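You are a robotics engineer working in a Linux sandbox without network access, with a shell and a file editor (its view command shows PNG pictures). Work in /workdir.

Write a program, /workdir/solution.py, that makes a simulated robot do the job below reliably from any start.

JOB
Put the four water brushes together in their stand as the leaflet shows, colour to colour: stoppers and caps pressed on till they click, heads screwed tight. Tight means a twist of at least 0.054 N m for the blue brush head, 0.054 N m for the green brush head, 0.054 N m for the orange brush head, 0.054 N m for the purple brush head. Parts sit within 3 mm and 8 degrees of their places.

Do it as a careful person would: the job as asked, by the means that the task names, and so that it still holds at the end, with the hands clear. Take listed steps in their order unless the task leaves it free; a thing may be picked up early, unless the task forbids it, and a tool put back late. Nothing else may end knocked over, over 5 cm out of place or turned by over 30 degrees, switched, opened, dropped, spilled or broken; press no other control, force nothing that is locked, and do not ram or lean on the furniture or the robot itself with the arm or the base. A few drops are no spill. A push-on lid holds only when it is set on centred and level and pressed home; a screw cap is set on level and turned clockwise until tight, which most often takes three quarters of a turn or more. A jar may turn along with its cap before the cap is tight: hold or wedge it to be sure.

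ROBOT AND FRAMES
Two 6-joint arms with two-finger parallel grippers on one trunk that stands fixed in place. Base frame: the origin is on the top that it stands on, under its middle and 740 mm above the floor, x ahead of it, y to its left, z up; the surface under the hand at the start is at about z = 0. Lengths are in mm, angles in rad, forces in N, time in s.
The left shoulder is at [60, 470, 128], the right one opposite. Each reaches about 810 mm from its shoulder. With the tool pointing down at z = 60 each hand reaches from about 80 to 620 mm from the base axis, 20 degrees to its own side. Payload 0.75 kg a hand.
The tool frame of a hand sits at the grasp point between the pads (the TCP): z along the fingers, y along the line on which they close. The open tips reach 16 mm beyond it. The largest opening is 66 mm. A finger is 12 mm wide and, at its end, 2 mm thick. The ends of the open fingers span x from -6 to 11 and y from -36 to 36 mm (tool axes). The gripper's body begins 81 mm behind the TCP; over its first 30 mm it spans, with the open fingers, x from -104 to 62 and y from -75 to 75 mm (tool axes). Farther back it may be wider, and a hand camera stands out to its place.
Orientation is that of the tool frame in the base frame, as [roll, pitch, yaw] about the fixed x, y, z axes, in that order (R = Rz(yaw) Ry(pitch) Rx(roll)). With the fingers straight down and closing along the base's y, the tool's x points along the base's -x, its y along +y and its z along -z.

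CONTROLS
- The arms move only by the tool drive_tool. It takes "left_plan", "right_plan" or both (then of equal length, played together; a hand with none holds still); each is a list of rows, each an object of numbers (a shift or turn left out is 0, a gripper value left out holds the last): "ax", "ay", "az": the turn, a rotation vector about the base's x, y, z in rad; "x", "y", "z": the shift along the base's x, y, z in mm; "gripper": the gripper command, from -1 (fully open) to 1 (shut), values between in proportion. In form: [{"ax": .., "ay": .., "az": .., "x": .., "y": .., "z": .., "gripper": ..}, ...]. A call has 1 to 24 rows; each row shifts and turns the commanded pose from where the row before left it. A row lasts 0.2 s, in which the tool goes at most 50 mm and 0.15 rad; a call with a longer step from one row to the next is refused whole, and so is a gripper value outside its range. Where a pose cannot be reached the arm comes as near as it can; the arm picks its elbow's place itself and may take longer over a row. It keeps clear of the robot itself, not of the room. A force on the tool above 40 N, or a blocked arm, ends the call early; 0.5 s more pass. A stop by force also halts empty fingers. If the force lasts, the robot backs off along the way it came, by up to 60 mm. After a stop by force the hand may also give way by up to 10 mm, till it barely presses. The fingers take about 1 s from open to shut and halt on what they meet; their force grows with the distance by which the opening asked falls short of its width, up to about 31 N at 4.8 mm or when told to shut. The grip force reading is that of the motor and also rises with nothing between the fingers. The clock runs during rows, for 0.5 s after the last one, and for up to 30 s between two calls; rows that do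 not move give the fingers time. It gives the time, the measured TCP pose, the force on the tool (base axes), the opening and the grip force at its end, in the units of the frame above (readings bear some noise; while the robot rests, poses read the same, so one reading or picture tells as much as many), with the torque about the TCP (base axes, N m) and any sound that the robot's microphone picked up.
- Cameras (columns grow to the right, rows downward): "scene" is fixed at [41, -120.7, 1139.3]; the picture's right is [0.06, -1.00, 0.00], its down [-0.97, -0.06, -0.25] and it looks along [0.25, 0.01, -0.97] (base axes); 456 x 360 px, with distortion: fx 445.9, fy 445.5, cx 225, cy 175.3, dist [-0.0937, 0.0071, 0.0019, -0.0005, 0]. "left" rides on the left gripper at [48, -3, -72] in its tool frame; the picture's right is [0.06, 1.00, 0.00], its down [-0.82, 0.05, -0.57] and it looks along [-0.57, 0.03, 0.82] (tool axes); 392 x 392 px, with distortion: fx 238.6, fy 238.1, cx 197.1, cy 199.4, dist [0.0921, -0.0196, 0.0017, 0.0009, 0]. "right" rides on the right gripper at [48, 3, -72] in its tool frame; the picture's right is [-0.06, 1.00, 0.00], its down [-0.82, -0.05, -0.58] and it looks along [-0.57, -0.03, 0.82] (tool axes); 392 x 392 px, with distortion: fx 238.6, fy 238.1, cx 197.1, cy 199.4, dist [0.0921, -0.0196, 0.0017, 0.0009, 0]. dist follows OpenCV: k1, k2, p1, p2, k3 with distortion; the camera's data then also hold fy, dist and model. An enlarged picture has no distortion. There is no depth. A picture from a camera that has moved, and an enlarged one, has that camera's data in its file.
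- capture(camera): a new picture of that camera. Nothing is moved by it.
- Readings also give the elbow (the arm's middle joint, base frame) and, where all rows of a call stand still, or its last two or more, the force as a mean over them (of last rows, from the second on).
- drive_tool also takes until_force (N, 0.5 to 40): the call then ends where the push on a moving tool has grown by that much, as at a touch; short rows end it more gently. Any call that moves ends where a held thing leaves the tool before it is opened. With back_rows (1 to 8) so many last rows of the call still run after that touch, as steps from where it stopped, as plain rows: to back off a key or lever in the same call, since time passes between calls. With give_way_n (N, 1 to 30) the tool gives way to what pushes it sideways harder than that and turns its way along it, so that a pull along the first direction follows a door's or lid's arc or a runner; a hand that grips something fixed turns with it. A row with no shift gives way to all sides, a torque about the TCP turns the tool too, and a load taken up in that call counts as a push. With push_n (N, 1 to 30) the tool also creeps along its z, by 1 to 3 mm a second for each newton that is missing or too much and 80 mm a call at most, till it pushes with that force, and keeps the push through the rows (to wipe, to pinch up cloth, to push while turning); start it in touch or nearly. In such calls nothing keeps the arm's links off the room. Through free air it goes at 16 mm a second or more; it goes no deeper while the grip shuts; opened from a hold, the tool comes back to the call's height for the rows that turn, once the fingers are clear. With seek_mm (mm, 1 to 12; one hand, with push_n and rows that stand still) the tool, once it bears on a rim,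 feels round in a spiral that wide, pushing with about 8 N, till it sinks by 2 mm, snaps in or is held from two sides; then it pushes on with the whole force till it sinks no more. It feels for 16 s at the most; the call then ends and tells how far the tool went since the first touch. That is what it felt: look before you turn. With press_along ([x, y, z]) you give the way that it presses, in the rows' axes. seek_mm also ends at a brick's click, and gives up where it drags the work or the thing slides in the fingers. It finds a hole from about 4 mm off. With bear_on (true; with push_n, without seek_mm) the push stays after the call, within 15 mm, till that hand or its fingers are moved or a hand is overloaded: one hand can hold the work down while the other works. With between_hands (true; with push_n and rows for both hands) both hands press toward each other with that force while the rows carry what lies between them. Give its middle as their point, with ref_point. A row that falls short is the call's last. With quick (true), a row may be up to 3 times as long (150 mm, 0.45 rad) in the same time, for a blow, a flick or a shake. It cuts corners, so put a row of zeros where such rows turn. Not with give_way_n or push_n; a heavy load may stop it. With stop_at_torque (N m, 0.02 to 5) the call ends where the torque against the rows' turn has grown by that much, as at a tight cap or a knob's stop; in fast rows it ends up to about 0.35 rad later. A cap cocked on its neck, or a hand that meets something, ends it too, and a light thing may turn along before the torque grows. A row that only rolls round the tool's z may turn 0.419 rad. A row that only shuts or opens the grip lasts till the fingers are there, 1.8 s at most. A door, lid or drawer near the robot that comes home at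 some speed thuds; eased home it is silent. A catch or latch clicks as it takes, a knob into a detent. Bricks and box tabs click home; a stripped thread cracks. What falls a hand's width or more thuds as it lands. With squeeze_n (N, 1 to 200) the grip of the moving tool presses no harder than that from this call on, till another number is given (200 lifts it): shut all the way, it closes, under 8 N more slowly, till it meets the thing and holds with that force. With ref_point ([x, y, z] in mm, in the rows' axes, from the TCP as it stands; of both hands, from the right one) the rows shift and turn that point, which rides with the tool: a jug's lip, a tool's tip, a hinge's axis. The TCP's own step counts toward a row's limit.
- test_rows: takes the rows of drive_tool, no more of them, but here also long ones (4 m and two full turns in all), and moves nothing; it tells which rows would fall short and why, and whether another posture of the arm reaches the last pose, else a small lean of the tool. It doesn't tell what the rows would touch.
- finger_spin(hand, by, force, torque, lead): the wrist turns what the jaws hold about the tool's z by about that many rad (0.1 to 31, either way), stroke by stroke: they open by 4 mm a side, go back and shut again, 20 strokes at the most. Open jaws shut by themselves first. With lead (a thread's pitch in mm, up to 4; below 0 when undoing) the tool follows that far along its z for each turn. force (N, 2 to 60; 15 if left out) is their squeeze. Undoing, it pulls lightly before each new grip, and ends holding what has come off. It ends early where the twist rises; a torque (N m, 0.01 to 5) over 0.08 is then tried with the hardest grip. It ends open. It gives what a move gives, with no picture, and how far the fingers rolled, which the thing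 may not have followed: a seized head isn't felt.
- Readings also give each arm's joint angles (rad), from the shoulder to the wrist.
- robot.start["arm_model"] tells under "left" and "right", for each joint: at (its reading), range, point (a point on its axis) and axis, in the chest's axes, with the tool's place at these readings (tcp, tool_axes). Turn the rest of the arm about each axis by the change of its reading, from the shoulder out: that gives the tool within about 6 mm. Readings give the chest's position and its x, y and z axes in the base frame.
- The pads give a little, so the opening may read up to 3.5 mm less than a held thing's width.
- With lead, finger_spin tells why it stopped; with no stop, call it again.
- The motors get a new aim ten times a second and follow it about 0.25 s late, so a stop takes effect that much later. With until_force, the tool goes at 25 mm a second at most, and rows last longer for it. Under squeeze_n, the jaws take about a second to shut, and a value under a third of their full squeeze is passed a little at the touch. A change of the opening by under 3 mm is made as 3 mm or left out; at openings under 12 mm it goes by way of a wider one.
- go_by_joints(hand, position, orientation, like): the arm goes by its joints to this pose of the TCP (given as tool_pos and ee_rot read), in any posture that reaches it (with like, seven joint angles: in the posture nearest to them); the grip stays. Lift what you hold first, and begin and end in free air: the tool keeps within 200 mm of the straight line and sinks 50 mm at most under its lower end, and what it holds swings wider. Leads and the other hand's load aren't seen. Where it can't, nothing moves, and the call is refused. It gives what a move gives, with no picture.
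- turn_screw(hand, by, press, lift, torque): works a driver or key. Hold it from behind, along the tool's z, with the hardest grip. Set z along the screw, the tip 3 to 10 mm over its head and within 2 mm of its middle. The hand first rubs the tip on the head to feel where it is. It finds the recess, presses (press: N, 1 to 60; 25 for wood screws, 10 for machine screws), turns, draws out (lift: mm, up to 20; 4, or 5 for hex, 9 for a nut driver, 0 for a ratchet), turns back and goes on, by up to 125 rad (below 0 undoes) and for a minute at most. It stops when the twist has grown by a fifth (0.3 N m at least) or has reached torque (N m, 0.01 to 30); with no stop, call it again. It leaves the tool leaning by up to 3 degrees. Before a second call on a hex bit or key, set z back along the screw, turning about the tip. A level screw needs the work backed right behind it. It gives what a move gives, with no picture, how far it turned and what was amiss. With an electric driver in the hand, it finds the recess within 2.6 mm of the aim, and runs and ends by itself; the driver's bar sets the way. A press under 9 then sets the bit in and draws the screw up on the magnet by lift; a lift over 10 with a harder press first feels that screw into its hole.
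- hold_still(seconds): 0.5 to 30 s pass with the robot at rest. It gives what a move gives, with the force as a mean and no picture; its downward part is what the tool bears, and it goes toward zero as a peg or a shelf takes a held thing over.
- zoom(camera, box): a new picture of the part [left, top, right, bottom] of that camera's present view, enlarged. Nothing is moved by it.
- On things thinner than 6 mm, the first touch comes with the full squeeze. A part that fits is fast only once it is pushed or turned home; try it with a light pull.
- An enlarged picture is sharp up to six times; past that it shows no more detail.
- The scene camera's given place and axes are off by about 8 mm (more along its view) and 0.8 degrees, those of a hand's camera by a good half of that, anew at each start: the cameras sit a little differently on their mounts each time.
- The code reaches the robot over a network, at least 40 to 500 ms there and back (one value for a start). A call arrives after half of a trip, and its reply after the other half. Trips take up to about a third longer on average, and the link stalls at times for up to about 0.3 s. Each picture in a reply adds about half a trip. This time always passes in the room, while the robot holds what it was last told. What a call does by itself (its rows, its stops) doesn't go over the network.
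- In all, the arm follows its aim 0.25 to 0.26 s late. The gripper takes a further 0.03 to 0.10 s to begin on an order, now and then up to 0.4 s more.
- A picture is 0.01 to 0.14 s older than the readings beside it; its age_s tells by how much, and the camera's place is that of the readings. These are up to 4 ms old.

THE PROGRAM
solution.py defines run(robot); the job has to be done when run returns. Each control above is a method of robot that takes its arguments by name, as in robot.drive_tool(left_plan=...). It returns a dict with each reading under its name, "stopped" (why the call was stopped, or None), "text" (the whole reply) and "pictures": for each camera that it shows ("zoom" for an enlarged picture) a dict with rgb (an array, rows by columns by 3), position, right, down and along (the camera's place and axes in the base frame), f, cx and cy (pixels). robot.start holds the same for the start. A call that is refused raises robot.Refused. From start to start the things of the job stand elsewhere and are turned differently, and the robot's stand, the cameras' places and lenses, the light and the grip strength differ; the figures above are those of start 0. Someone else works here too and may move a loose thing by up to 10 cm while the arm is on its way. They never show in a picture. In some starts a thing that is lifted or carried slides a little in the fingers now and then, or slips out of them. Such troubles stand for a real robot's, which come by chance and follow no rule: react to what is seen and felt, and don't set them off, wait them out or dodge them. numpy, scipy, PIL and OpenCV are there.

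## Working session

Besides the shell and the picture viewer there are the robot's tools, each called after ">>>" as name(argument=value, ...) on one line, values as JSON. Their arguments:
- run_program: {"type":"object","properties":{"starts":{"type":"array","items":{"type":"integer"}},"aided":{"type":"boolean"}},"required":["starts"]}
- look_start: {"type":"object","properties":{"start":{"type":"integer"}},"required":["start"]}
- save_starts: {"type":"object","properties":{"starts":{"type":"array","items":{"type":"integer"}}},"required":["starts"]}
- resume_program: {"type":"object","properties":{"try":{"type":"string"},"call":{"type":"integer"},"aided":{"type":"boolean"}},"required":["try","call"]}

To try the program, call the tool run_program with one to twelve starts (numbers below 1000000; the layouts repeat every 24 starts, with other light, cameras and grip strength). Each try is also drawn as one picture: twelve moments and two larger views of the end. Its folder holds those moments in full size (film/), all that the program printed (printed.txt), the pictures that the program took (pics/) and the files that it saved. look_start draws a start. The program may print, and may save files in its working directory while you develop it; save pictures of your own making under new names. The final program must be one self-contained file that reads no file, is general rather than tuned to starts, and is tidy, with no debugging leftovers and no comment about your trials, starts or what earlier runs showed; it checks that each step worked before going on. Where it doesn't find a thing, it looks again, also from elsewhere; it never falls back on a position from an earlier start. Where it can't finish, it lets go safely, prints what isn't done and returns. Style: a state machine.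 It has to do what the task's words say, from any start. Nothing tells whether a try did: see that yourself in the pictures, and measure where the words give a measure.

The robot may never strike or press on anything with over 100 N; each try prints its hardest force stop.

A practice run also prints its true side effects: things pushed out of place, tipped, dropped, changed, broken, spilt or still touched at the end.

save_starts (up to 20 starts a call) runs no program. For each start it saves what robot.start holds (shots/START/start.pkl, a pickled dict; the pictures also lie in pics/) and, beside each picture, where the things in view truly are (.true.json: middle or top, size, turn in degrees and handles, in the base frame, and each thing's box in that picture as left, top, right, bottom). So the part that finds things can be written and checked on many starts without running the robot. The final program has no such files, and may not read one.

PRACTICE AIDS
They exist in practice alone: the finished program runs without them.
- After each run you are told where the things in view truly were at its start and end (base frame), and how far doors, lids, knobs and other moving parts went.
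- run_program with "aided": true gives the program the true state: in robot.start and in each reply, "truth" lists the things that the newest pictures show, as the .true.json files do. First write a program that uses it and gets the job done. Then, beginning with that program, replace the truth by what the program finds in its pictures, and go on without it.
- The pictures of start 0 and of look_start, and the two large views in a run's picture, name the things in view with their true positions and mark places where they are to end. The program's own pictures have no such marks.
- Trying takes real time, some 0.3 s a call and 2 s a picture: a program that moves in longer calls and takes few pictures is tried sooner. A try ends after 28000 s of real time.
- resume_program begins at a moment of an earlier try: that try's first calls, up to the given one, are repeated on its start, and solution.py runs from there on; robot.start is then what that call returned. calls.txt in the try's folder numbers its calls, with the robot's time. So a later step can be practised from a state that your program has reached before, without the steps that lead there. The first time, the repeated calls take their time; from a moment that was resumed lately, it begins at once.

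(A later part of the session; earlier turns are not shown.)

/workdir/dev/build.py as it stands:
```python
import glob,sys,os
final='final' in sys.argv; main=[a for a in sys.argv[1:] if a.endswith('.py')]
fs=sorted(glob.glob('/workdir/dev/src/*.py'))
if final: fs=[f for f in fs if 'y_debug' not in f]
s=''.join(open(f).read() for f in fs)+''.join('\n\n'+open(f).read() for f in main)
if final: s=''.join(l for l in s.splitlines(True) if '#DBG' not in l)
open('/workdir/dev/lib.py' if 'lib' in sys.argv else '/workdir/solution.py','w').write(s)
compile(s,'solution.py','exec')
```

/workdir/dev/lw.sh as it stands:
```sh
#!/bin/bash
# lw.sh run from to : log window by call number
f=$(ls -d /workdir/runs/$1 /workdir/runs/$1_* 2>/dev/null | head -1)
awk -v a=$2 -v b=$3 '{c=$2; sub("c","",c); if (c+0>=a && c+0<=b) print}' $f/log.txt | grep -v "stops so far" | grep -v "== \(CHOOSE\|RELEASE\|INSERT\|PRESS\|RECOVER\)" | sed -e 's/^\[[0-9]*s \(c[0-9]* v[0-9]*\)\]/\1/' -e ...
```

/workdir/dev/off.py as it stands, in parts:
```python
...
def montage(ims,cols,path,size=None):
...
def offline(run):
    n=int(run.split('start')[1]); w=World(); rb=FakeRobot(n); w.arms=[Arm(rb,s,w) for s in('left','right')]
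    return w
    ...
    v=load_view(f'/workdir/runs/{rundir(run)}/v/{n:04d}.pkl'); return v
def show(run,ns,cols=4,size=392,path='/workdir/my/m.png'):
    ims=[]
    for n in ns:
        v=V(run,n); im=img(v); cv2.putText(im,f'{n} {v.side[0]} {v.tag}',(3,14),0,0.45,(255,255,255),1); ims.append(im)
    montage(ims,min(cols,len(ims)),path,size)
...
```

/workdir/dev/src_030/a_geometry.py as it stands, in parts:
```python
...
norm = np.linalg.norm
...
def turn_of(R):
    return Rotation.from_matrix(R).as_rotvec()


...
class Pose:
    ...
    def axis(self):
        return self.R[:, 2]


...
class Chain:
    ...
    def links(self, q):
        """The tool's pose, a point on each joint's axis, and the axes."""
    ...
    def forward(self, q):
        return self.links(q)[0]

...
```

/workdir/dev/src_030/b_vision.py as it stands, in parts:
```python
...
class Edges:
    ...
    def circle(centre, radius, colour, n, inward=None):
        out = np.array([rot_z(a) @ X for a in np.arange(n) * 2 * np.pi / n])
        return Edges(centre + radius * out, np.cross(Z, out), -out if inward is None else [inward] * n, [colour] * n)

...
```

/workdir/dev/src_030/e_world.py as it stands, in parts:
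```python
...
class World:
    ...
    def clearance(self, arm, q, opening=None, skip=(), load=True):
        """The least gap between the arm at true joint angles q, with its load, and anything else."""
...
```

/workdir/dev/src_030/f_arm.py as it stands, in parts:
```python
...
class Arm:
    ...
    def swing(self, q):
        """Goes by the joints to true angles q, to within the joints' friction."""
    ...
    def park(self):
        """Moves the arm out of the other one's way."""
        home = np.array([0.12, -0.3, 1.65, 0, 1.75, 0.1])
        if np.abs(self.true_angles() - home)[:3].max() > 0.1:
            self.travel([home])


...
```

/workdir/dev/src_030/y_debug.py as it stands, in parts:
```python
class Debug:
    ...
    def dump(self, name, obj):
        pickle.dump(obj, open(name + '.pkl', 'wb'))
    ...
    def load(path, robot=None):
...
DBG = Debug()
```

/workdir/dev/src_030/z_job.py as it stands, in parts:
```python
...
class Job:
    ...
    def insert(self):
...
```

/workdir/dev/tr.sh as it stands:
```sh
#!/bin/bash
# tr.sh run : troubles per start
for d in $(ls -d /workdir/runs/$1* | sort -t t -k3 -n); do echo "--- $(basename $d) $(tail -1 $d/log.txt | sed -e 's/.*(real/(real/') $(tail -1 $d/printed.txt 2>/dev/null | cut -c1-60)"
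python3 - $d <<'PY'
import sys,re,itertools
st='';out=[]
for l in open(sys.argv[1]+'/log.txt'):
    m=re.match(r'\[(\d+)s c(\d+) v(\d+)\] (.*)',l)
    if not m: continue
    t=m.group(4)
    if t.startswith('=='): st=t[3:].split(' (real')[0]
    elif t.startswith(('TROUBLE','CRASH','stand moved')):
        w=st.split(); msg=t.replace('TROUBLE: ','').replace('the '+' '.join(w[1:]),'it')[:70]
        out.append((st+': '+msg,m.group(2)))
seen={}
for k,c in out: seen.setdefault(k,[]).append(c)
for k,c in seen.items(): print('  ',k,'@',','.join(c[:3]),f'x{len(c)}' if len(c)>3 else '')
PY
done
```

>>> run_program(starts=[19,20,21,22,23,0,31,33,10,12,15,42], aided=true)

```text
start 19: the program ran to its end; ended at 2003 s after 1071 calls; force stops 0; side effects: none; picture: runs/030_start19/film.png
truly, at the start (base frame, mm): brush stand middle [208.0, -6.0, 23.0], turned 1.0 degrees; blue brush barrel middle [308.0, 89.0, 8.0], turned -67.0 degrees; green brush barrel middle [209.0, 237.0, 8.0], turned -124.0 degrees; orange brush barrel middle [453.0, 170.0, 8.0], turned -116.0 degrees; purple brush barrel middle [422.0, 281.0, 8.0], turned -87.0 degrees; blue stopper middle [136.0, -324.0, 6.0], turned 79.0 degrees; blue brush head middle [336.0, -136.0, 10.0], turned -110.0 degrees; blue brush cap middle [370.0, -411.0, 9.0], turned 109.0 degrees; green stopper middle [490.0, -276.0, 6.0], turned -8.0 degrees; green brush head middle [272.0, -134.0, 10.0], turned -64.0 degrees; green brush cap middle [446.0, -161.0, 9.0], turned -118.0 degrees; orange stopper middle [421.0, -34.0, 6.0], turned -58.0 degrees; orange brush head middle [246.0, -105.0, 8.0], turned 75.0 degrees; orange brush cap middle [198.0, -360.0, 9.0], turned -132.0 degrees;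 purple stopper middle [230.0, -301.0, 6.0], turned -155.0 degrees; purple brush head middle [379.0, -439.0, 8.0], turned -71.0 degrees
truly, at the end (base frame, mm): brush stand middle [208.0, -5.0, 23.0], turned 0.0 degrees; blue brush barrel middle [119.0, -2.0, 65.0], turned -180.0 degrees; green brush barrel middle [178.0, -1.0, 65.0], turned 179.0 degrees; orange brush barrel middle [238.0, -1.0, 65.0], turned 178.0 degrees; purple brush barrel middle [298.0, -1.0, 65.0], turned 179.0 degrees; blue brush head middle [119.0, -2.0, 129.0], turned -60.0 degrees; blue brush cap middle [119.0, -2.0, 150.0], turned 133.0 degrees; green brush head middle [178.0, -1.0, 131.0], turned -117.0 degrees; green brush cap middle [178.0, -1.0, 150.0], turned -74.0 degrees; orange stopper middle [238.0, -1.0, 113.0], turned 57.0 degrees; orange brush head middle [238.0, -1.0, 132.0], turned 83.0 degrees; orange brush cap middle [238.0, -1.0, 150.0], turned -51.0 degrees; purple brush head middle [298.0, -1.0, 133.0], turned -23.0 degrees; purple brush cap middle [298.0, -1.0, 150.0], turned -45.0 degrees; pink eraser middle [310.0, 445.0, 7.0], turned -98.0 degrees; blotting block middle [390.0, 455.0, 10.0], turned -84.0 degrees
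All four brushes are put together.

start 20: the program ran to its end; ended at 1838 s after 1139 calls; force stops 0; side effects: none; picture: runs/030_start20/film.png
truly, at the start (base frame, mm): brush stand middle [332.0, -7.0, 23.0], turned -96.0 degrees; blue brush barrel middle [306.0, 195.0, 8.0], turned -87.0 degrees; green brush barrel middle [299.0, 341.0, 8.0], turned -88.0 degrees; orange brush barrel middle [462.0, 126.0, 8.0], turned -99.0 degrees; purple brush barrel middle [373.0, 270.0, 8.0], turned -69.0 degrees; blue stopper middle [526.0, -345.0, 6.0], turned 129.0 degrees; blue brush head middle [262.0, -194.0, 24.0], turned 165.0 degrees; blue brush cap middle [433.0, -8.0, 9.0], turned 173.0 degrees; green stopper middle [553.0, -422.0, 6.0], turned 114.0 degrees; green brush head middle [184.0, -155.0, 10.0], turned 0.0 degrees; green brush cap middle [211.0, 61.0, 9.0], turned -179.0 degrees; orange stopper middle [499.0, -127.0, 6.0], turned 66.0 degrees; orange brush head middle [221.0, -13.0, 8.0], turned 170.0 degrees; orange brush cap middle [464.0, -57.0, 9.0], turned -165.0 degrees; purple brush head middle [385.0, -312.0, 22.0], turned -140.0 degrees; purple brush cap middle [429.0, -271.0, 9.0], turned 46.0 degrees
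truly, at the end (base frame, mm): brush stand middle [332.0, -7.0, 23.0], turned -96.0 degrees; blue brush barrel middle [346.0, 82.0, 65.0], turned -99.0 degrees; green brush barrel middle [340.0, 22.0, 65.0], turned -99.0 degrees; orange brush barrel middle [334.0, -37.0, 65.0], turned -99.0 degrees; purple brush barrel middle [327.0, -97.0, 65.0], turned -99.0 degrees; blue brush head middle [346.0, 82.0, 129.0], turned 180.0 degrees; blue brush cap middle [346.0, 82.0, 150.0], turned -161.0 degrees; green brush head middle [340.0, 22.0, 131.0], turned 170.0 degrees; green brush cap middle [340.0, 22.0, 150.0], turned -160.0 degrees; orange brush head middle [334.0, -37.0, 132.0], turned -162.0 degrees; orange brush cap middle [334.0, -37.0, 150.0], turned -169.0 degrees; purple brush head middle [327.0, -97.0, 133.0], turned -48.0 degrees; purple brush cap middle [327.0, -97.0, 150.0], turned -61.0 degrees; pink eraser middle [310.0, 445.0, 7.0], turned -98.0 degrees; blotting block middle [390.0, 455.0, 10.0], turned -84.0 degrees; pocket brush middle [317.0, 552.0, 15.0], turned -90.0 degrees
All four brushes are put together.

start 21: the program ran to its end; ended at 1807 s after 1135 calls; force stops 0; side effects: none; picture: runs/030_start21/film.png
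truly, at the start (base frame, mm): brush stand middle [317.0, 24.0, 23.0], turned -26.0 degrees; blue brush barrel middle [307.0, 204.0, 8.0], turned -87.0 degrees; green brush barrel middle [408.0, 312.0, 8.0], turned -72.0 degrees; orange brush barrel middle [242.0, 156.0, 8.0], turned -95.0 degrees; purple brush barrel middle [378.0, 158.0, 8.0], turned -84.0 degrees; blue brush head middle [389.0, -250.0, 24.0], turned 146.0 degrees; blue brush cap middle [351.0, -151.0, 16.0], turned 149.0 degrees; green stopper middle [328.0, -438.0, 6.0], turned -35.0 degrees; green brush head middle [248.0, -183.0, 10.0], turned -131.0 degrees; green brush cap middle [406.0, -364.0, 23.0], turned 94.0 degrees; orange brush head middle [379.0, -348.0, 22.0], turned -39.0 degrees; orange brush cap middle [316.0, -236.0, 23.0], turned 62.0 degrees; purple stopper middle [245.0, -147.0, 6.0], turned -79.0 degrees; purple brush head middle [394.0, -450.0, 8.0], turned -102.0 degrees; purple brush cap middle [485.0, -356.0, 9.0], turned -121.0 degrees; peg board middle [353.0, -266.0, 11.0], turned -94.0 degrees
truly, at the end (base frame, mm): brush stand middle [317.0, 25.0, 23.0], turned -26.0 degrees; blue brush barrel middle [238.0, 68.0, 65.0], turned 154.0 degrees; green brush barrel middle [292.0, 41.0, 65.0], turned 150.0 degrees; orange brush barrel middle [346.0, 15.0, 65.0], turned 149.0 degrees; purple brush barrel middle [400.0, -12.0, 65.0], turned 151.0 degrees; blue brush head middle [238.0, 68.0, 129.0], turned -156.0 degrees; blue brush cap middle [238.0, 68.0, 150.0], turned -97.0 degrees; green brush head middle [292.0, 41.0, 131.0], turned -89.0 degrees; green brush cap middle [292.0, 41.0, 150.0], turned -117.0 degrees; orange brush head middle [346.0, 15.0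, 132.0], turned 3.0 degrees; orange brush cap middle [346.0, 15.0, 150.0], turned -107.0 degrees; purple stopper middle [400.0, -12.0, 113.0], turned -58.0 degrees; purple brush head middle [400.0, -12.0, 133.0], turned -60.0 degrees; purple brush cap middle [400.0, -12.0, 150.0], turned -64.0 degrees; pink eraser middle [310.0, 445.0, 7.0], turned -98.0 degrees; blotting block middle [390.0, 455.0, 10.0], turned -84.0 degrees
All four brushes are put together.

start 22: the program ran to its end; ended at 1740 s after 1168 calls; force stops 0; side effects: none; picture: runs/030_start22/film.png
truly, at the start (base frame, mm): brush stand middle [355.0, -76.0, 23.0], turned -84.0 degrees; blue brush barrel middle [207.0, 155.0, 8.0], turned -127.0 degrees; green brush barrel middle [271.0, 302.0, 8.0], turned -92.0 degrees; orange brush barrel middle [430.0, 129.0, 8.0], turned -70.0 degrees; purple brush barrel middle [286.0, 241.0, 8.0], turned -108.0 degrees; blue brush head middle [267.0, -298.0, 24.0], turned 110.0 degrees; blue brush cap middle [121.0, -165.0, 9.0], turned -141.0 degrees; green stopper middle [450.0, -296.0, 6.0], turned -145.0 degrees; green brush head middle [209.0, -464.0, 10.0], turned -97.0 degrees; green brush cap middle [373.0, -415.0, 23.0], turned -53.0 degrees; orange stopper middle [469.0, -385.0, 6.0], turned 39.0 degrees; orange brush head middle [118.0, -205.0, 8.0], turned 96.0 degrees; orange brush cap middle [162.0, -178.0, 9.0], turned -157.0 degrees; purple stopper middle [343.0, -496.0, 6.0], turned -76.0 degrees; purple brush head middle [239.0, -52.0, 8.0], turned -126.0 degrees; purple brush cap middle [257.0, -87.0, 9.0], turned -120.0 degrees
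truly, at the end (base frame, mm): brush stand middle [355.0, -76.0, 23.0], turned -84.0 degrees; blue brush barrel middle [349.0, 15.0, 65.0], turned -85.0 degrees; green brush barrel middle [355.0, -45.0, 65.0], turned -86.0 degrees; orange brush barrel middle [362.0, -106.0, 65.0], turned -87.0 degrees; purple brush barrel middle [369.0, -165.0, 65.0], turned -87.0 degrees; blue brush head middle [349.0, 15.0, 129.0], turned 156.0 degrees; blue brush cap middle [349.0, 15.0, 150.0], turned 155.0 degrees; green brush head middle [355.0, -45.0, 131.0], turned -159.0 degrees; green brush cap middle [355.0, -45.0, 150.0], turned -139.0 degrees; orange brush head middle [362.0, -106.0, 132.0], turned 158.0 degrees; orange brush cap middle [362.0, -106.0, 150.0], turned 173.0 degrees; purple brush head middle [369.0, -165.0, 133.0], turned -80.0 degrees; purple brush cap middle [369.0, -165.0, 150.0], turned -55.0 degrees; pocket brush middle [317.0, 502.0, 15.0], turned -90.0 degrees; blotting block middle [390.0, 405.0, 10.0], turned -84.0 degrees; sketching pen middle [273.0, 502.0, 15.0], turned -90.0 degrees
All four brushes are put together.

start 23: the program ran to its end; ended at 1808 s after 1116 calls; force stops 0; side effects: none; picture: runs/030_start23/film.png
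truly, at the start (base frame, mm): brush stand middle [165.0, -15.0, 23.0], turned 92.0 degrees; blue brush barrel middle [399.0, 98.0, 8.0], turned -95.0 degrees; green brush barrel middle [453.0, 312.0, 8.0], turned -105.0 degrees; orange brush barrel middle [382.0, 158.0, 8.0], turned -76.0 degrees; purple brush barrel middle [226.0, 215.0, 8.0], turned -131.0 degrees; blue stopper middle [227.0, -425.0, 6.0], turned 151.0 degrees; blue brush head middle [384.0, -356.0, 24.0], turned -7.0 degrees; blue brush cap middle [299.0, -314.0, 23.0], turned 77.0 degrees; green stopper middle [376.0, -101.0, 6.0], turned -149.0 degrees; green brush head middle [218.0, -370.0, 10.0], turned -103.0 degrees; green brush cap middle [218.0, -196.0, 9.0], turned -29.0 degrees; orange stopper middle [160.0, -201.0, 6.0], turned -168.0 degrees; orange brush head middle [404.0, -25.0, 8.0], turned 55.0 degrees; orange brush cap middle [428.0, -105.0, 9.0], turned 174.0 degrees; purple stopper middle [442.0, -411.0, 6.0], turned -6.0 degrees; purple brush head middle [301.0, 13.0, 8.0], turned -12.0 degrees
truly, at the end (base frame, mm): brush stand middle [165.0, -15.0, 23.0], turned 92.0 degrees; blue brush barrel middle [164.0, -105.0, 65.0], turned 93.0 degrees; green brush barrel middle [162.0, -45.0, 65.0], turned 87.0 degrees; orange brush barrel middle [160.0, 15.0, 65.0], turned 90.0 degrees; purple brush barrel middle [158.0, 75.0, 65.0], turned 88.0 degrees; blue brush head middle [164.0, -105.0, 129.0], turned -18.0 degrees; blue brush cap middle [164.0, -105.0, 150.0], turned -19.0 degrees; green brush head middle [162.0, -45.0, 131.0], turned -15.0 degrees; green brush cap middle [162.0, -45.0, 150.0], turned 131.0 degrees; orange brush head middle [160.0, 15.0, 132.0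], turned 25.0 degrees; orange brush cap middle [160.0, 15.0, 150.0], turned 15.0 degrees; purple brush head middle [158.0, 75.0, 133.0], turned -34.0 degrees; purple brush cap middle [158.0, 75.0, 150.0], turned -32.0 degrees; pink eraser middle [310.0, 445.0, 7.0], turned -98.0 degrees; blotting block middle [390.0, 455.0, 10.0], turned -84.0 degrees; pocket brush middle [317.0, 552.0, 15.0], turned -90.0 degrees
All four brushes are put together.

start 0: the program ran to its end; ended at 1956 s after 1038 calls; force stops 0; side effects: none; picture: runs/030_start0/film.png
truly, at the start (base frame, mm): brush stand middle [312.0, 25.0, 23.0], turned -1.0 degrees; blue brush barrel middle [282.0, 168.0, 8.0], turned -90.0 degrees; green brush barrel middle [208.0, 265.0, 8.0], turned -130.0 degrees; orange brush barrel middle [345.0, 106.0, 8.0], turned -97.0 degrees; purple brush barrel middle [426.0, 211.0, 8.0], turned -68.0 degrees; blue stopper middle [200.0, -68.0, 6.0], turned 142.0 degrees; blue brush head middle [338.0, -76.0, 10.0], turned -114.0 degrees; blue brush cap middle [307.0, -162.0, 9.0], turned 107.0 degrees; green stopper middle [202.0, -127.0, 6.0], turned -152.0 degrees; green brush head middle [448.0, -136.0, 10.0], turned -72.0 degrees; green brush cap middle [288.0, -86.0, 9.0], turned -83.0 degrees; orange stopper middle [437.0, -189.0, 6.0], turned 47.0 degrees; orange brush head middle [397.0, -500.0, 8.0], turned -40.0 degrees; orange brush cap middle [348.0, -195.0, 9.0], turned -43.0 degrees; purple stopper middle [362.0, -472.0, 6.0], turned -12.0 degrees; purple brush head middle [246.0, -458.0, 8.0], turned -108.0 degrees
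truly, at the end (base frame, mm): brush stand middle [311.0, 26.0, 23.0], turned -1.0 degrees; blue brush barrel middle [222.0, 32.0, 65.0], turned 176.0 degrees; green brush barrel middle [282.0, 30.0, 65.0], turned 179.0 degrees; orange brush barrel middle [342.0, 29.0, 65.0], turned 175.0 degrees; purple brush barrel middle [402.0, 28.0, 65.0], turned 174.0 degrees; blue brush head middle [222.0, 32.0, 129.0], turned -153.0 degrees; blue brush cap middle [222.0, 32.0, 150.0], turned -154.0 degrees; green brush head middle [282.0, 30.0, 131.0], turned -73.0 degrees; green brush cap middle [282.0, 30.0, 150.0], turned -58.0 degrees; orange brush head middle [342.0, 29.0, 132.0], turned -78.0 degrees; orange brush cap middle [342.0, 29.0, 150.0], turned -65.0 degrees; purple brush head middle [402.0, 28.0, 133.0], turned -71.0 degrees; purple brush cap middle [402.0, 28.0, 150.0], turned -77.0 degrees; pocket brush middle [317.0, 502.0, 15.0], turned -90.0 degrees; pink eraser middle [310.0, 395.0, 7.0], turned -98.0 degrees; sketching pen middle [273.0, 502.0, 15.0], turned -90.0 degrees
All four brushes are put together.

start 31: the program ran to its end; ended at 1766 s after 1110 calls; force stops 0; side effects: none; picture: runs/030_start31/film.png
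truly, at the start (base frame, mm): brush stand middle [372.0, -6.0, 23.0], turned -93.0 degrees; blue brush barrel middle [457.0, 227.0, 8.0], turned -70.0 degrees; green brush barrel middle [338.0, 315.0, 8.0], turned -89.0 degrees; orange brush barrel middle [324.0, 197.0, 8.0], turned -109.0 degrees; purple brush barrel middle [296.0, 262.0, 8.0], turned -101.0 degrees; blue stopper middle [247.0, -64.0, 6.0], turned -46.0 degrees; blue brush head middle [432.0, -307.0, 24.0], turned -160.0 degrees; blue brush cap middle [193.0, -366.0, 9.0], turned -43.0 degrees; green stopper middle [135.0, -286.0, 6.0], turned 79.0 degrees; green brush head middle [447.0, -399.0, 10.0], turned -56.0 degrees; green brush cap middle [235.0, 104.0, 9.0], turned -59.0 degrees; orange stopper middle [173.0, -194.0, 6.0], turned -139.0 degrees; orange brush head middle [268.0, -150.0, 8.0], turned -149.0 degrees; orange brush cap middle [237.0, -298.0, 9.0], turned -153.0 degrees; purple stopper middle [272.0, -472.0, 6.0], turned 116.0 degrees; purple brush head middle [233.0, -374.0, 8.0], turned 150.0 degrees
truly, at the end (base frame, mm): brush stand middle [372.0, -6.0, 23.0], turned -93.0 degrees; blue brush barrel middle [381.0, 83.0, 65.0], turned -98.0 degrees; green brush barrel middle [378.0, 23.0, 65.0], turned -96.0 degrees; orange brush barrel middle [374.0, -36.0, 65.0], turned -96.0 degrees; purple brush barrel middle [371.0, -96.0, 65.0], turned -96.0 degrees; blue stopper middle [381.0, 83.0, 113.0], turned 53.0 degrees; blue brush head middle [381.0, 83.0, 129.0], turned 161.0 degrees; blue brush cap middle [381.0, 83.0, 150.0], turned -141.0 degrees; green brush head middle [378.0, 23.0, 131.0], turned 175.0 degrees; green brush cap middle [378.0, 23.0, 150.0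], turned 175.0 degrees; orange brush head middle [374.0, -36.0, 132.0], turned -175.0 degrees; orange brush cap middle [374.0, -36.0, 150.0], turned 162.0 degrees; purple brush head middle [371.0, -96.0, 133.0], turned 147.0 degrees; purple brush cap middle [371.0, -96.0, 150.0], turned 160.0 degrees; pink eraser middle [310.0, 445.0, 7.0], turned -98.0 degrees; blotting block middle [390.0, 455.0, 10.0], turned -84.0 degrees
All four brushes are put together.

start 33: the program ran to its end; ended at 1633 s after 1087 calls; force stops 0; side effects: none; picture: runs/030_start33/film.png
truly, at the start (base frame, mm): brush stand middle [266.0, 52.0, 23.0], turned 175.0 degrees; blue brush barrel middle [219.0, 200.0, 8.0], turned -83.0 degrees; green brush barrel middle [403.0, 338.0, 8.0], turned -81.0 degrees; orange brush barrel middle [245.0, 145.0, 8.0], turned -84.0 degrees; purple brush barrel middle [271.0, 272.0, 8.0], turned -121.0 degrees; blue brush head middle [347.0, -94.0, 10.0], turned -76.0 degrees; blue brush cap middle [135.0, -153.0, 9.0], turned -177.0 degrees; green brush head middle [293.0, -222.0, 22.0], turned 76.0 degrees; green brush cap middle [411.0, -363.0, 9.0], turned 4.0 degrees; orange stopper middle [249.0, -136.0, 6.0], turned -65.0 degrees; orange brush head middle [155.0, -201.0, 8.0], turned 179.0 degrees; orange brush cap middle [184.0, -367.0, 9.0], turned -21.0 degrees; purple brush head middle [215.0, -108.0, 8.0], turned -82.0 degrees; purple brush cap middle [369.0, -186.0, 23.0], turned 132.0 degrees; leaflet middle [538.0, 20.0, 133.0], turned -93.0 degrees; peg board middle [290.0, -275.0, 11.0], turned -90.0 degrees
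truly, at the end (base frame, mm): brush stand middle [266.0, 52.0, 23.0], turned 175.0 degrees; blue brush barrel middle [355.0, 41.0, 65.0], turned 171.0 degrees; green brush barrel middle [295.0, 45.0, 65.0], turned 171.0 degrees; orange brush barrel middle [236.0, 51.0, 65.0], turned 175.0 degrees; purple brush barrel middle [176.0, 55.0, 65.0], turned 176.0 degrees; blue brush head middle [355.0, 41.0, 129.0], turned -87.0 degrees; blue brush cap middle [355.0, 41.0, 150.0], turned -66.0 degrees; green brush head middle [295.0, 45.0, 131.0], turned 103.0 degrees; green brush cap middle [295.0, 45.0, 150.0], turned -88.0 degrees; orange brush head middle [236.0, 51.0, 132.0], turned -89.0 degrees; orange brush cap middle [236.0, 51.0, 150.0], turned -61.0 degrees; purple brush head middle [176.0, 55.0, 133.0], turned -74.0 degrees; purple brush cap middle [176.0, 55.0, 150.0], turned -67.0 degrees; blotting block middle [340.0, 455.0, 10.0], turned -84.0 degrees; pink eraser middle [260.0, 445.0, 7.0], turned -98.0 degrees; little water cup middle [340.0, 525.0, 11.0], turned 90.0 degrees
All four brushes are put together.

start 10: the program ran to its end; ended at 1606 s after 1032 calls; force stops 0; side effects: none; picture: runs/030_start10/film.png
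truly, at the start (base frame, mm): brush stand middle [334.0, -25.0, 23.0], turned -91.0 degrees; blue brush barrel middle [300.0, 202.0, 8.0], turned -76.0 degrees; green brush barrel middle [270.0, 321.0, 8.0], turned -85.0 degrees; orange brush barrel middle [388.0, 141.0, 8.0], turned -82.0 degrees; purple brush barrel middle [428.0, 242.0, 8.0], turned -81.0 degrees; blue stopper middle [188.0, -110.0, 6.0], turned -156.0 degrees; blue brush head middle [393.0, -426.0, 10.0], turned -6.0 degrees; blue brush cap middle [217.0, -217.0, 9.0], turned -5.0 degrees; green stopper middle [151.0, -259.0, 6.0], turned 93.0 degrees; green brush head middle [234.0, -421.0, 10.0], turned -80.0 degrees; green brush cap middle [233.0, -158.0, 9.0], turned -123.0 degrees; orange stopper middle [151.0, -330.0, 6.0], turned -62.0 degrees; orange brush head middle [232.0, 47.0, 8.0], turned 83.0 degrees; orange brush cap middle [279.0, -440.0, 9.0], turned -100.0 degrees; purple stopper middle [427.0, -122.0, 6.0], turned 114.0 degrees; purple brush head middle [451.0, -86.0, 8.0], turned 150.0 degrees
truly, at the end (base frame, mm): brush stand middle [335.0, -25.0, 23.0], turned -92.0 degrees; blue brush barrel middle [342.0, 65.0, 65.0], turned -92.0 degrees; green brush barrel middle [340.0, 5.0, 65.0], turned -92.0 degrees; orange brush barrel middle [338.0, -55.0, 65.0], turned -95.0 degrees; purple brush barrel middle [336.0, -114.0, 65.0], turned -92.0 degrees; blue brush head middle [342.0, 65.0, 129.0], turned -178.0 degrees; blue brush cap middle [342.0, 65.0, 150.0], turned -168.0 degrees; green brush head middle [340.0, 5.0, 131.0], turned -43.0 degrees; green brush cap middle [340.0, 5.0, 150.0], turned 157.0 degrees; orange brush head middle [338.0, -55.0, 132.0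], turned 178.0 degrees; orange brush cap middle [338.0, -55.0, 150.0], turned 151.0 degrees; purple stopper middle [336.0, -114.0, 113.0], turned 147.0 degrees; purple brush head middle [336.0, -114.0, 133.0], turned 141.0 degrees; purple brush cap middle [336.0, -114.0, 150.0], turned -48.0 degrees; pink eraser middle [310.0, 445.0, 7.0], turned -98.0 degrees; blotting block middle [390.0, 455.0, 10.0], turned -84.0 degrees
All four brushes are put together.

start 12: the program ran to its end; ended at 1998 s after 1126 calls; force stops 0; side effects: none; picture: runs/030_start12/film.png
truly, at the start (base frame, mm): brush stand middle [268.0, -44.0, 23.0], turned 0.0 degrees; blue brush barrel middle [323.0, 197.0, 8.0], turned -91.0 degrees; green brush barrel middle [236.0, 340.0, 8.0], turned -62.0 degrees; orange brush barrel middle [396.0, 106.0, 8.0], turned -61.0 degrees; purple brush barrel middle [352.0, 251.0, 8.0], turned -102.0 degrees; blue stopper middle [364.0, -140.0, 6.0], turned -16.0 degrees; blue brush head middle [459.0, -304.0, 10.0], turned 129.0 degrees; blue brush cap middle [351.0, -322.0, 23.0], turned -55.0 degrees; green brush head middle [463.0, -182.0, 10.0], turned -55.0 degrees; green brush cap middle [318.0, -419.0, 9.0], turned -125.0 degrees; orange stopper middle [468.0, -322.0, 6.0], turned -5.0 degrees; orange brush head middle [251.0, 75.0, 8.0], turned 2.0 degrees; orange brush cap middle [410.0, -231.0, 23.0], turned -166.0 degrees; purple stopper middle [318.0, -155.0, 6.0], turned -177.0 degrees; purple brush head middle [261.0, -155.0, 13.0], turned 24.0 degrees; purple brush cap middle [459.0, -99.0, 9.0], turned -116.0 degrees
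truly, at the end (base frame, mm): brush stand middle [268.0, -44.0, 23.0], turned 0.0 degrees; blue brush barrel middle [178.0, -40.0, 65.0], turned 176.0 degrees; green brush barrel middle [238.0, -40.0, 65.0], turned 178.0 degrees; orange brush barrel middle [297.0, -40.0, 65.0], turned 178.0 degrees; purple brush barrel middle [358.0, -39.0, 65.0], turned -180.0 degrees; blue stopper middle [178.0, -40.0, 113.0], turned -65.0 degrees; blue brush head middle [178.0, -40.0, 129.0], turned 39.0 degrees; blue brush cap middle [178.0, -40.0, 150.0], turned -88.0 degrees; green brush head middle [238.0, -40.0, 131.0], turned -90.0 degrees; green brush cap middle [238.0, -40.0, 150.0], turned -64.0 degrees; orange brush head middle [297.0, -40.0, 132.0], turned 73.0 degrees; orange brush cap middle [297.0, -40.0, 150.0], turned -93.0 degrees; purple stopper middle [358.0, -39.0, 113.0], turned -62.0 degrees; purple brush head middle [358.0, -39.0, 133.0], turned -64.0 degrees; purple brush cap middle [358.0, -39.0, 150.0], turned -43.0 degrees; pink eraser middle [310.0, 445.0, 7.0], turned -98.0 degrees
All four brushes are put together.

start 15: the program ran to its end; ended at 1976 s after 1057 calls; force stops 0; side effects: none; picture: runs/030_start15/film.png
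truly, at the start (base frame, mm): brush stand middle [340.0, -20.0, 23.0], turned -90.0 degrees; blue brush barrel middle [368.0, 214.0, 8.0], turned -93.0 degrees; green brush barrel middle [452.0, 291.0, 8.0], turned -70.0 degrees; orange brush barrel middle [222.0, 109.0, 8.0], turned -54.0 degrees; purple brush barrel middle [292.0, 282.0, 8.0], turned -119.0 degrees; blue stopper middle [143.0, -236.0, 6.0], turned -69.0 degrees; blue brush head middle [486.0, -378.0, 9.0], turned 152.0 degrees; blue brush cap middle [229.0, -108.0, 9.0], turned 34.0 degrees; green stopper middle [193.0, -160.0, 6.0], turned -16.0 degrees; green brush head middle [443.0, -107.0, 10.0], turned 162.0 degrees; green brush cap middle [453.0, -380.0, 9.0], turned 55.0 degrees; orange stopper middle [161.0, -195.0, 6.0], turned -13.0 degrees; orange brush head middle [342.0, -431.0, 8.0], turned 8.0 degrees; orange brush cap middle [415.0, -194.0, 23.0], turned -4.0 degrees; purple stopper middle [196.0, -15.0, 6.0], turned -61.0 degrees; purple brush head middle [378.0, -443.0, 8.0], turned -12.0 degrees
truly, at the end (base frame, mm): brush stand middle [341.0, -20.0, 23.0], turned -90.0 degrees; blue brush barrel middle [345.0, 69.0, 65.0], turned -90.0 degrees; green brush barrel middle [345.0, 10.0, 65.0], turned -95.0 degrees; orange brush barrel middle [344.0, -51.0, 65.0], turned -95.0 degrees; purple brush barrel middle [344.0, -111.0, 65.0], turned -94.0 degrees; blue brush head middle [345.0, 69.0, 129.0], turned 144.0 degrees; blue brush cap middle [345.0, 69.0, 150.0], turned -166.0 degrees; green brush head middle [345.0, 10.0, 131.0], turned 145.0 degrees; green brush cap middle [345.0, 10.0, 150.0], turned -163.0 degrees; orange brush head middle [344.0, -51.0, 132.0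], turned -176.0 degrees; orange brush cap middle [344.0, -51.0, 150.0], turned 165.0 degrees; purple brush head middle [344.0, -111.0, 133.0], turned -62.0 degrees; purple brush cap middle [344.0, -111.0, 150.0], turned 157.0 degrees; pink eraser middle [310.0, 445.0, 7.0], turned -98.0 degrees; blotting block middle [390.0, 455.0, 10.0], turned -84.0 degrees; pocket brush middle [317.0, 552.0, 15.0], turned -90.0 degrees
All four brushes are put together.

start 42: the program ran to its end; ended at 1534 s after 1035 calls; force stops 0; side effects: none; picture: runs/030_start42/film.png
truly, at the start (base frame, mm): brush stand middle [308.0, -14.0, 23.0], turned -87.0 degrees; blue brush barrel middle [290.0, 207.0, 8.0], turned -76.0 degrees; green brush barrel middle [434.0, 344.0, 8.0], turned -124.0 degrees; orange brush barrel middle [269.0, 155.0, 8.0], turned -94.0 degrees; purple brush barrel middle [260.0, 274.0, 8.0], turned -115.0 degrees; blue stopper middle [268.0, -468.0, 6.0], turned 43.0 degrees; blue brush head middle [344.0, -474.0, 10.0], turned -167.0 degrees; blue brush cap middle [485.0, -291.0, 9.0], turned -28.0 degrees; green stopper middle [345.0, -402.0, 6.0], turned -124.0 degrees; green brush head middle [235.0, -94.0, 10.0], turned -105.0 degrees; green brush cap middle [358.0, -378.0, 17.0], turned -55.0 degrees; orange stopper middle [402.0, 84.0, 6.0], turned -58.0 degrees; orange brush head middle [230.0, -231.0, 13.0], turned -147.0 degrees; orange brush cap middle [419.0, -120.0, 9.0], turned -75.0 degrees; purple stopper middle [393.0, -427.0, 6.0], turned 128.0 degrees; purple brush head middle [207.0, 16.0, 8.0], turned -83.0 degrees
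truly, at the end (base frame, mm): brush stand middle [308.0, -14.0, 23.0], turned -87.0 degrees; blue brush barrel middle [306.0, 76.0, 65.0], turned -88.0 degrees; green brush barrel middle [310.0, 16.0, 65.0], turned -91.0 degrees; orange brush barrel middle [313.0, -44.0, 65.0], turned -91.0 degrees; purple brush barrel middle [317.0, -104.0, 65.0], turned -88.0 degrees; blue brush head middle [344.0, -474.0, 10.0], turned -167.0 degrees; blue brush cap middle [485.0, -291.0, 9.0], turned -28.0 degrees; green brush head middle [310.0, 16.0, 131.0], turned -171.0 degrees; green brush cap middle [310.0, 16.0, 150.0], turned -151.0 degrees; orange stopper middle [313.0, -44.0, 113.0], turned 164.0 degrees; orange brush head middle [313.0, -44.0, 132.0], turned -179.0 degrees; orange brush cap middle [313.0, -44.0, 150.0], turned 177.0 degrees; purple brush head middle [317.0, -104.0, 133.0], turned 178.0 degrees; purple brush cap middle [317.0, -104.0, 150.0], turned -42.0 degrees; pink eraser middle [310.0, 445.0, 7.0], turned -98.0 degrees; blotting block middle [390.0, 455.0, 10.0], turned -84.0 degrees
Not done: blue stopper, blue head, blue cap
```

```bash
cd /workdir/dev; rm -rf src_030; cp -r src src_030; ./tr.sh 030
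```

```text
--- 030_start0 (real 2852 cpu 71) All four brushes are put together.
--- 030_start10 (real 2475 cpu 78) All four brushes are put together.
   TAKE green head: it has moved @ 526 
   INSPECT green head: it is not where it was @ 529 
   INSPECT green head: no clear way @ 703 
--- 030_start12 (real 3068 cpu 82) All four brushes are put together.
   INSERT blue stopper: it is caught on a rim @ 315 
   INSERT green stopper: it is caught on a rim @ 384 
   LINE_UP blue head: a move fell short (None) @ 550 
--- 030_start15 (real 2928 cpu 86) All four brushes are put together.
   TAKE green barrel: it has moved @ 160 
   INSPECT green barrel: it is not where it was @ 163 
--- 030_start19 (real 2936 cpu 76) All four brushes are put together.
--- 030_start20 (real 2783 cpu 83) All four brushes are put together.
   TAKE purple stopper: a move was stopped (right hand out of reach, approached as far as the  @ 479,492,510 x5
   INSPECT purple stopper: no clear way @ 498,542 
--- 030_start21 (real 2797 cpu 79) All four brushes are put together.
   SCREW purple head: a pose is out of reach @ 822,834 
--- 030_start22 (real 2686 cpu 82) All four brushes are put together.
   INSERT blue barrel: it is caught on a rim @ 142,160,177 
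--- 030_start23 (real 2813 cpu 107) All four brushes are put together.
   TAKE blue barrel: it has moved @ 168 
--- 030_start31 (real 2720 cpu 90) All four brushes are put together.
   TAKE green stopper: it has moved @ 358 
   INSPECT green stopper: it is not where it was @ 361 
--- 030_start33 [1634s c1087 v182]    reply go_by_joints left ['head pan, tilt: [0.082, 1.033]'] All four brushes are put together.
--- 030_start42 (real 2279 cpu 97) Not done: blue stopper, blue head, blue cap
   TAKE blue barrel: it has moved @ 121 
   INSPECT blue barrel: it does not look right @ 127 
   TAKE blue stopper: no clear way @ 317,324,489 x4
   TAKE blue stopper: a move was stopped (right hand out of reach, approached as far as the  @ 528,539,562 x6
   INSPECT blue stopper: no clear way @ 546,592 
```

```bash
cd /workdir/dev; F='noted\|height\|truth\|measured\|==\|TROUBLE: a move was'; (W=260 ./lw.sh 030_start42 310 325; W=260 ./lw.sh 030_start42 480 600; echo;  W=260 ./lw.sh 030_start20 468 560) | grep -v "$F" | sed 's/right hand out of reach, approached as far as the arm can//' | cut -c1-200; grep -c "head pan" ../runs/030_start33/log.txt; grep -h "reply" ../runs/030_start33/log.txt | head -2 | cut -c1-300
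```

```text
c316 v77 plan right True across 1 2.00 16 16.50 3.25 [ 2.5 0. 13.36] [-0.19 -0.13 2.52 0.21 0.9 2.05]
c317 v77 TROUBLE: no clear way
c323 v79 plan right True across 1 2.00 16 21.00 3.50 [ 2.5 0. 11.5] [-0.06 -0.25 2.63 0.06 0.72 2.29]
c324 v79 TROUBLE: no clear way
c480 v109 seating purple stopper 0.97 72 place 0.91 86
c480 v109 sits [ 0.12 -0.05 0.06 -0.32 -0.12 1.66]
c489 v111 plan right True across 1 12.00 16 21.00 3.71 [ 2.5 0. 12.1] [-0.22 -0.31 2.71 0.33 0.64 1.92]
c489 v111 TROUBLE: no clear way
c495 v113 plan right True across 1 22.00 16 21.00 4.18 [ 2.5 0. 12.62] [-0.43 -0.33 2.79 0.72 0.63 1.39]
c495 v113 TROUBLE: no clear way
c501 v115 plan right False across -1 -15.00 13.50 21.00 0.83 [ 2.5 0. 12.05] [ 0.15 -0.06 2.46 -0.16 0.95 -0.49]
c504 v116 aimed blue stopper 0.91 71 [ 0.35 -0.15 0.23] [-0.01 0. 0.13]
c509 v116 shut 10.50 32.80 [-2.58 3. -1.06] [ 1.67 -1.27 9.75]
c523 v118 plan right True across 1 30.00 16 21.00 1.79 [ 2.5 0. 12.89] [ 0.39 -0.11 2.63 0.62 0.93 0.74]
c526 v119 aimed blue stopper 0.99 80 [-0.84 0.86 0.03] [ 0.01 0.03 -1.32]
c528 v119 reply drive_tool right [": row 1 (row 1: the arm would meet the robot's body; short by 4.0 mm and 0.0 rad)"]
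c534 v121 plan right True across 1 22.00 16 21.00 2.26 [ 2.5 0. 12.55] [ 0.52 -0.18 2.64 0.51 0.85 0.96]
c537 v122 aimed blue stopper 0.95 78 [-0.57 0.34 0.05] [ 0. -0. -1.06]
c539 v122 reply drive_tool right [": row 2 (row 2: the arm would meet the robot's body; short by 5.0 mm and 0.0 rad)"]
c546 v123 TROUBLE: no clear way
c554 v125 plan right True across 1 30.00 16 21.00 2.24 [ 2.5 0. 12.97] [ 0.34 -0.06 2.62 -2.47 -0.97 -2.49]
c558 v126 aimed blue stopper 0.99 80 [-1.49 0.32 0.37] [ 0.02 0. -3.69]
c562 v126 reply drive_tool right [": row 1 (row 1: the arm would meet the robot's body; short by 3.0 mm and 0.0 rad)"]
c568 v128 plan right True across -1 44.00 16 21.00 2.57 [ 2.5 0. 13.33] [ 0.24 0.05 2.6 0.74 1.09 -2.66]
c572 v129 aimed blue stopper 0.81 51 [ 1.03 0.35 -0.51] [ 0. 0. -0.71]
c573 v129 reply drive_tool right [": row 3 (row 3: the arm would meet the robot's body; short by 5.0 mm and 0.0 rad)"]
c579 v131 plan right True across 1 22.00 16 21.00 2.77 [ 2.5 0. 12.54] [ 0.52 -0.18 2.64 -2.64 -0.85 -2.18]
c583 v132 aimed blue stopper 0.98 81 [-1.89 0.36 0.35] [ 0.03 -0. -1.55]
c585 v132 reply drive_tool right [": row 3 (row 3: the arm would meet the robot's body; short by 4.0 mm and 0.0 rad)"]
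c592 v133 TROUBLE: no clear way
c600 v135 plan right True across -1 44.00 16 21.00 2.86 [ 2.5 0. 13.34] [ 0.19 0.11 2.58 -2.37 -1.14 0.41]

c473 v100 plan right True across 1 30.00 16 21.00 1.87 [ 2.5 0. 12.9] [ 0.38 -0.11 2.63 0.62 0.94 0.72]
c476 v101 aimed purple stopper 0.99 80 [ 0.32 -0.31 -0.07] [-0. 0.02 -0.27]
c479 v101 reply drive_tool right [": row 2 (row 2: the arm would meet the robot's body; short by 5.0 mm and 0.0 rad)"]
c487 v103 plan right True across 1 30.00 16 21.00 2.34 [ 2.5 0. 12.97] [ 0.33 -0.07 2.63 -2.48 -0.97 -2.5 ]
c490 v104 aimed purple stopper 0.96 78 [-0.01 0.74 0.07] [ 0.05 0.04 -2.5 ]
c492 v104 reply drive_tool right [": row 1 (row 1: the arm would meet the robot's body; short by 4.0 mm and 0.0 rad)"]
c498 v105 TROUBLE: no clear way
c506 v107 plan right True across -1 44.00 16 21.00 2.55 [ 2.5 0. 13.34] [ 0.19 0.11 2.59 0.76 1.14 -2.73]
c509 v108 aimed purple stopper 0.85 55 [-0.81 1.61 -0.01] [ 0.02 -0. -2.61]
c510 v108 reply drive_tool right [": row 3 (row 3: the arm would meet the robot's body; short by 4.0 mm and 0.0 rad)"]
c516 v110 plan right True across -1 44.00 16 21.00 2.99 [ 2.5 0. 13.34] [ 0.18 0.1 2.59 -2.38 -1.13 0.41]
c520 v111 aimed purple stopper 0.88 56 [-1.15 1.98 -0.06] [ 0.04 0.04 -2.53]
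c521 v111 reply drive_tool right [": row 3 (row 3: the arm would meet the robot's body; short by 4.0 mm and 0.0 rad)"]
c529 v113 plan right True across 1 22.00 16 21.00 2.80 [ 2.5 0. 12.66] [ 0.46 -0.16 2.64 -2.58 -0.89 -2.29]
c533 v114 aimed purple stopper 0.94 76 [ 0.46 -0.45 0.25] [ 0.01 -0.01 -1.79]
c535 v114 reply drive_tool right [": row 2 (row 2: the arm would meet the robot's body; short by 5.0 mm and 0.0 rad)"]
c542 v115 TROUBLE: no clear way
c550 v117 plan right True across 1 12.00 16 21.00 3.02 [ 2.5 0. 12.21] [ 0.63 -0.24 2.65 0.4 0.81 1.14]
c553 v118 aimed purple stopper 0.95 77 [ 0.44 -0.3 -0.36] [ 0. -0. -2.88]
c558 v118 shut 10.50 29.30 [ 1.86 0.65 -3.22] [ 1.21 -0.73 2.14]
c560 v118 crawl right [ 0.63 -0.39 2.58 0.33 1.02 1.28] [ 0.51 0.63 1.33 1.2 1.87 -2.06]
905
[2s c1 v0]    reply go_by_joints left ['head pan, tilt: [0.082, 1.033]']
[4s c2 v0]    reply go_by_joints right ['head pan, tilt: [0.082, 1.033]']
```

```bash
cd /workdir/dev; cat > m_x.py <<'E'
def MAIN(job, state):
    w = job.world; arm = w.arms[1]; rng = np.random.default_rng(1); out = []
    for a in w.arms: a.park()
    w.floor = 0
    arm.swing(np.array([0.4, 0.0, 2.0, 0, 1.1, 0]))
    start = arm.chain.forward(arm.command)
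    while len(out) < 700:
        q = np.array([rng.uniform(-0.4, 1.6), rng.uniform(-0.5, 0.6), rng.uniform(2.2, 2.95), rng.uniform(-1.2, 1.2), rng.uniform(0.4, 1.6), rng.uniform(-2.8, 2.8)])
        t = arm.chain.forward(q)
        if not (8 < t.p[2] < 70 and t.axis[2] < -0.6 and w.clearance(arm, q, 21) > -15): continue
        poses = [arm.chain.forward(x) for x in np.linspace(arm.command, q, 7)]
        rows = [dict(zip(("x", "y", "z", "ax", "ay", "az"), np.r_[b.p - a.p, turn_of(b.R @ a.R.T)].tolist())) for a, b in zip(poses, poses[1:])]
        r = job.robot.test_rows(right_plan=rows)
        out.append((q, r['text']))
    DBG.dump('guard', out)
E
python3 build.py m_x.py
```

```text
(no output)
```

>>> run_program(starts=[42], aided=true)

```text
start 42: the program ran to its end; ended at 79 s after 703 calls; force stops 0; side effects: none; picture: runs/031_start42/film.png
truly, at the start (base frame, mm): brush stand middle [308.0, -14.0, 23.0], turned -87.0 degrees; blue brush barrel middle [290.0, 207.0, 8.0], turned -76.0 degrees; green brush barrel middle [434.0, 344.0, 8.0], turned -124.0 degrees; orange brush barrel middle [269.0, 155.0, 8.0], turned -94.0 degrees; purple brush barrel middle [260.0, 274.0, 8.0], turned -115.0 degrees; blue stopper middle [268.0, -468.0, 6.0], turned 43.0 degrees; blue brush head middle [344.0, -474.0, 10.0], turned -167.0 degrees; blue brush cap middle [485.0, -291.0, 9.0], turned -28.0 degrees; green stopper middle [345.0, -402.0, 6.0], turned -124.0 degrees; green brush head middle [235.0, -94.0, 10.0], turned -105.0 degrees; green brush cap middle [358.0, -378.0, 17.0], turned -55.0 degrees; orange stopper middle [402.0, 84.0, 6.0], turned -58.0 degrees; orange brush head middle [230.0, -231.0, 13.0], turned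 -147.0 degrees; orange brush cap middle [419.0, -120.0, 9.0], turned -75.0 degrees; purple stopper middle [393.0, -427.0, 6.0], turned 128.0 degrees; purple brush head middle [207.0, 16.0, 8.0], turned -83.0 degrees
truly, at the end (base frame, mm): brush stand middle [308.0, -14.0, 23.0], turned -87.0 degrees; blue brush barrel middle [290.0, 207.0, 8.0], turned -76.0 degrees; green brush barrel middle [434.0, 344.0, 8.0], turned -124.0 degrees; orange brush barrel middle [269.0, 155.0, 8.0], turned -94.0 degrees; purple brush barrel middle [260.0, 274.0, 8.0], turned -115.0 degrees; blue brush head middle [344.0, -474.0, 10.0], turned -167.0 degrees; blue brush cap middle [485.0, -291.0, 9.0], turned -28.0 degrees; green stopper middle [345.0, -402.0, 6.0], turned -124.0 degrees; green brush head middle [235.0, -94.0, 10.0], turned -105.0 degrees; green brush cap middle [358.0, -378.0, 17.0], turned -55.0 degrees; orange stopper middle [402.0, 84.0, 6.0], turned -58.0 degrees; orange brush head middle [230.0, -231.0, 13.0], turned -147.0 degrees; orange brush cap middle [419.0, -120.0, 9.0], turned -75.0 degrees; purple stopper middle [393.0, -427.0, 6.0], turned 128.0 degrees; purple brush head middle [207.0, 16.0, 8.0], turned -83.0 degrees; purple brush cap middle [230.0, -415.0, 9.0], turned 166.0 degrees
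```

```bash
cd /workdir/dev; python3 build.py; cat > /tmp/t.py <<'E'
import sys; sys.path.insert(0,'/workdir/dev')
from off import *
import re,collections
np.set_printoptions(precision=2,suppress=True,linewidth=200)
d=pickle.load(open('/workdir/runs/031_start42/guard.pkl','rb'))
print(collections.Counter(re.sub(r'[\d.]+','N',t)[:200] for q,t in d).most_common(5))
w=offline('x_start42'); arm=w.arms[1]; w.floor=0
Q=np.array([q for q,t in d]); bad=np.array(["body" in t for q,t in d]); print(bad.mean())
F=[]
for q in Q:
    t,j,a=arm.chain.links(q); s=j[0]; r=lambda p:norm((p-s)[:2])
    F.append([*q,r(j[3]),j[3][2],r(t.p),norm(j[3]-s),r(t([0,0,-85])),r(t([-100,0,-110])),r(t([50,0,-82])),w.clearance(arm,q,21,['table'])])
F=np.array(F); names='q1 q2 q3 q4 q5 q6 rw zw rtcp dw rbody rback rcam clr'.split()
for k,n in enumerate(names):
    xs=np.sort(F[:,k]); e=[min(((F[:,k]<x)!=bad).mean(),((F[:,k]>x)!=bad).mean()) for x in xs]; print(n,'%.3f at %.2f'%(min(e),xs[np.argmin(e)]),end='; ')
im=np.full((500,1000,3),255,np.uint8)
for f,b in zip(F,bad):
    c=(255,0,0) if b else (0,150,0)
    cv2.circle(im,(int((f[2]-2.2)/0.75*490),int((f[1]+0.5)/1.1*490)),3,c,-1)
    cv2.circle(im,(500+int((f[2]-2.2)/0.75*490),int((f[13]+20)/180*490)),3,c,-1)
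montage([im],1,'/workdir/my/m.png')
E
python3 /tmp/t.py
```

```text
[('every row is in reach', 588), ("right hand would fall short: row N (row N: the arm would meet the robot's body; short by N mm and N rad; no clear posture reaches the last pose from here; it does with the tool turned by [-N, N, -N] r", 28), ("right hand would fall short: row N (row N: the arm would meet the robot's body; short by N mm and N rad; no clear posture reaches the last pose from here)", 25), ("right hand would fall short: row N (row N: the arm would meet the robot's body; short by N mm and N rad; no clear posture reaches the last pose from here; it does with the tool turned by [-N, N, N] ra", 19), ("right hand would fall short: row N (row N: the arm would meet the robot's body; short by N mm and N rad; no clear posture reaches the last pose from here; it does with the tool turned by [-N, -N, N] r", 17)]
0.16
q1 0.160 at -0.39; q2 0.156 at -0.49; q3 0.127 at 2.80; q4 0.160 at -1.20; q5 0.160 at 0.40; q6 0.160 at -2.80; rw 0.136 at 148.96; zw 0.159 at 133.67; rtcp 0.100 at 169.64; dw 0.127 at 160.50; rbody 0.079 at 170.91; rback 0.159 at 101.30; rcam 0.134 at 121.04; clr 0.120 at -3.45; 
```

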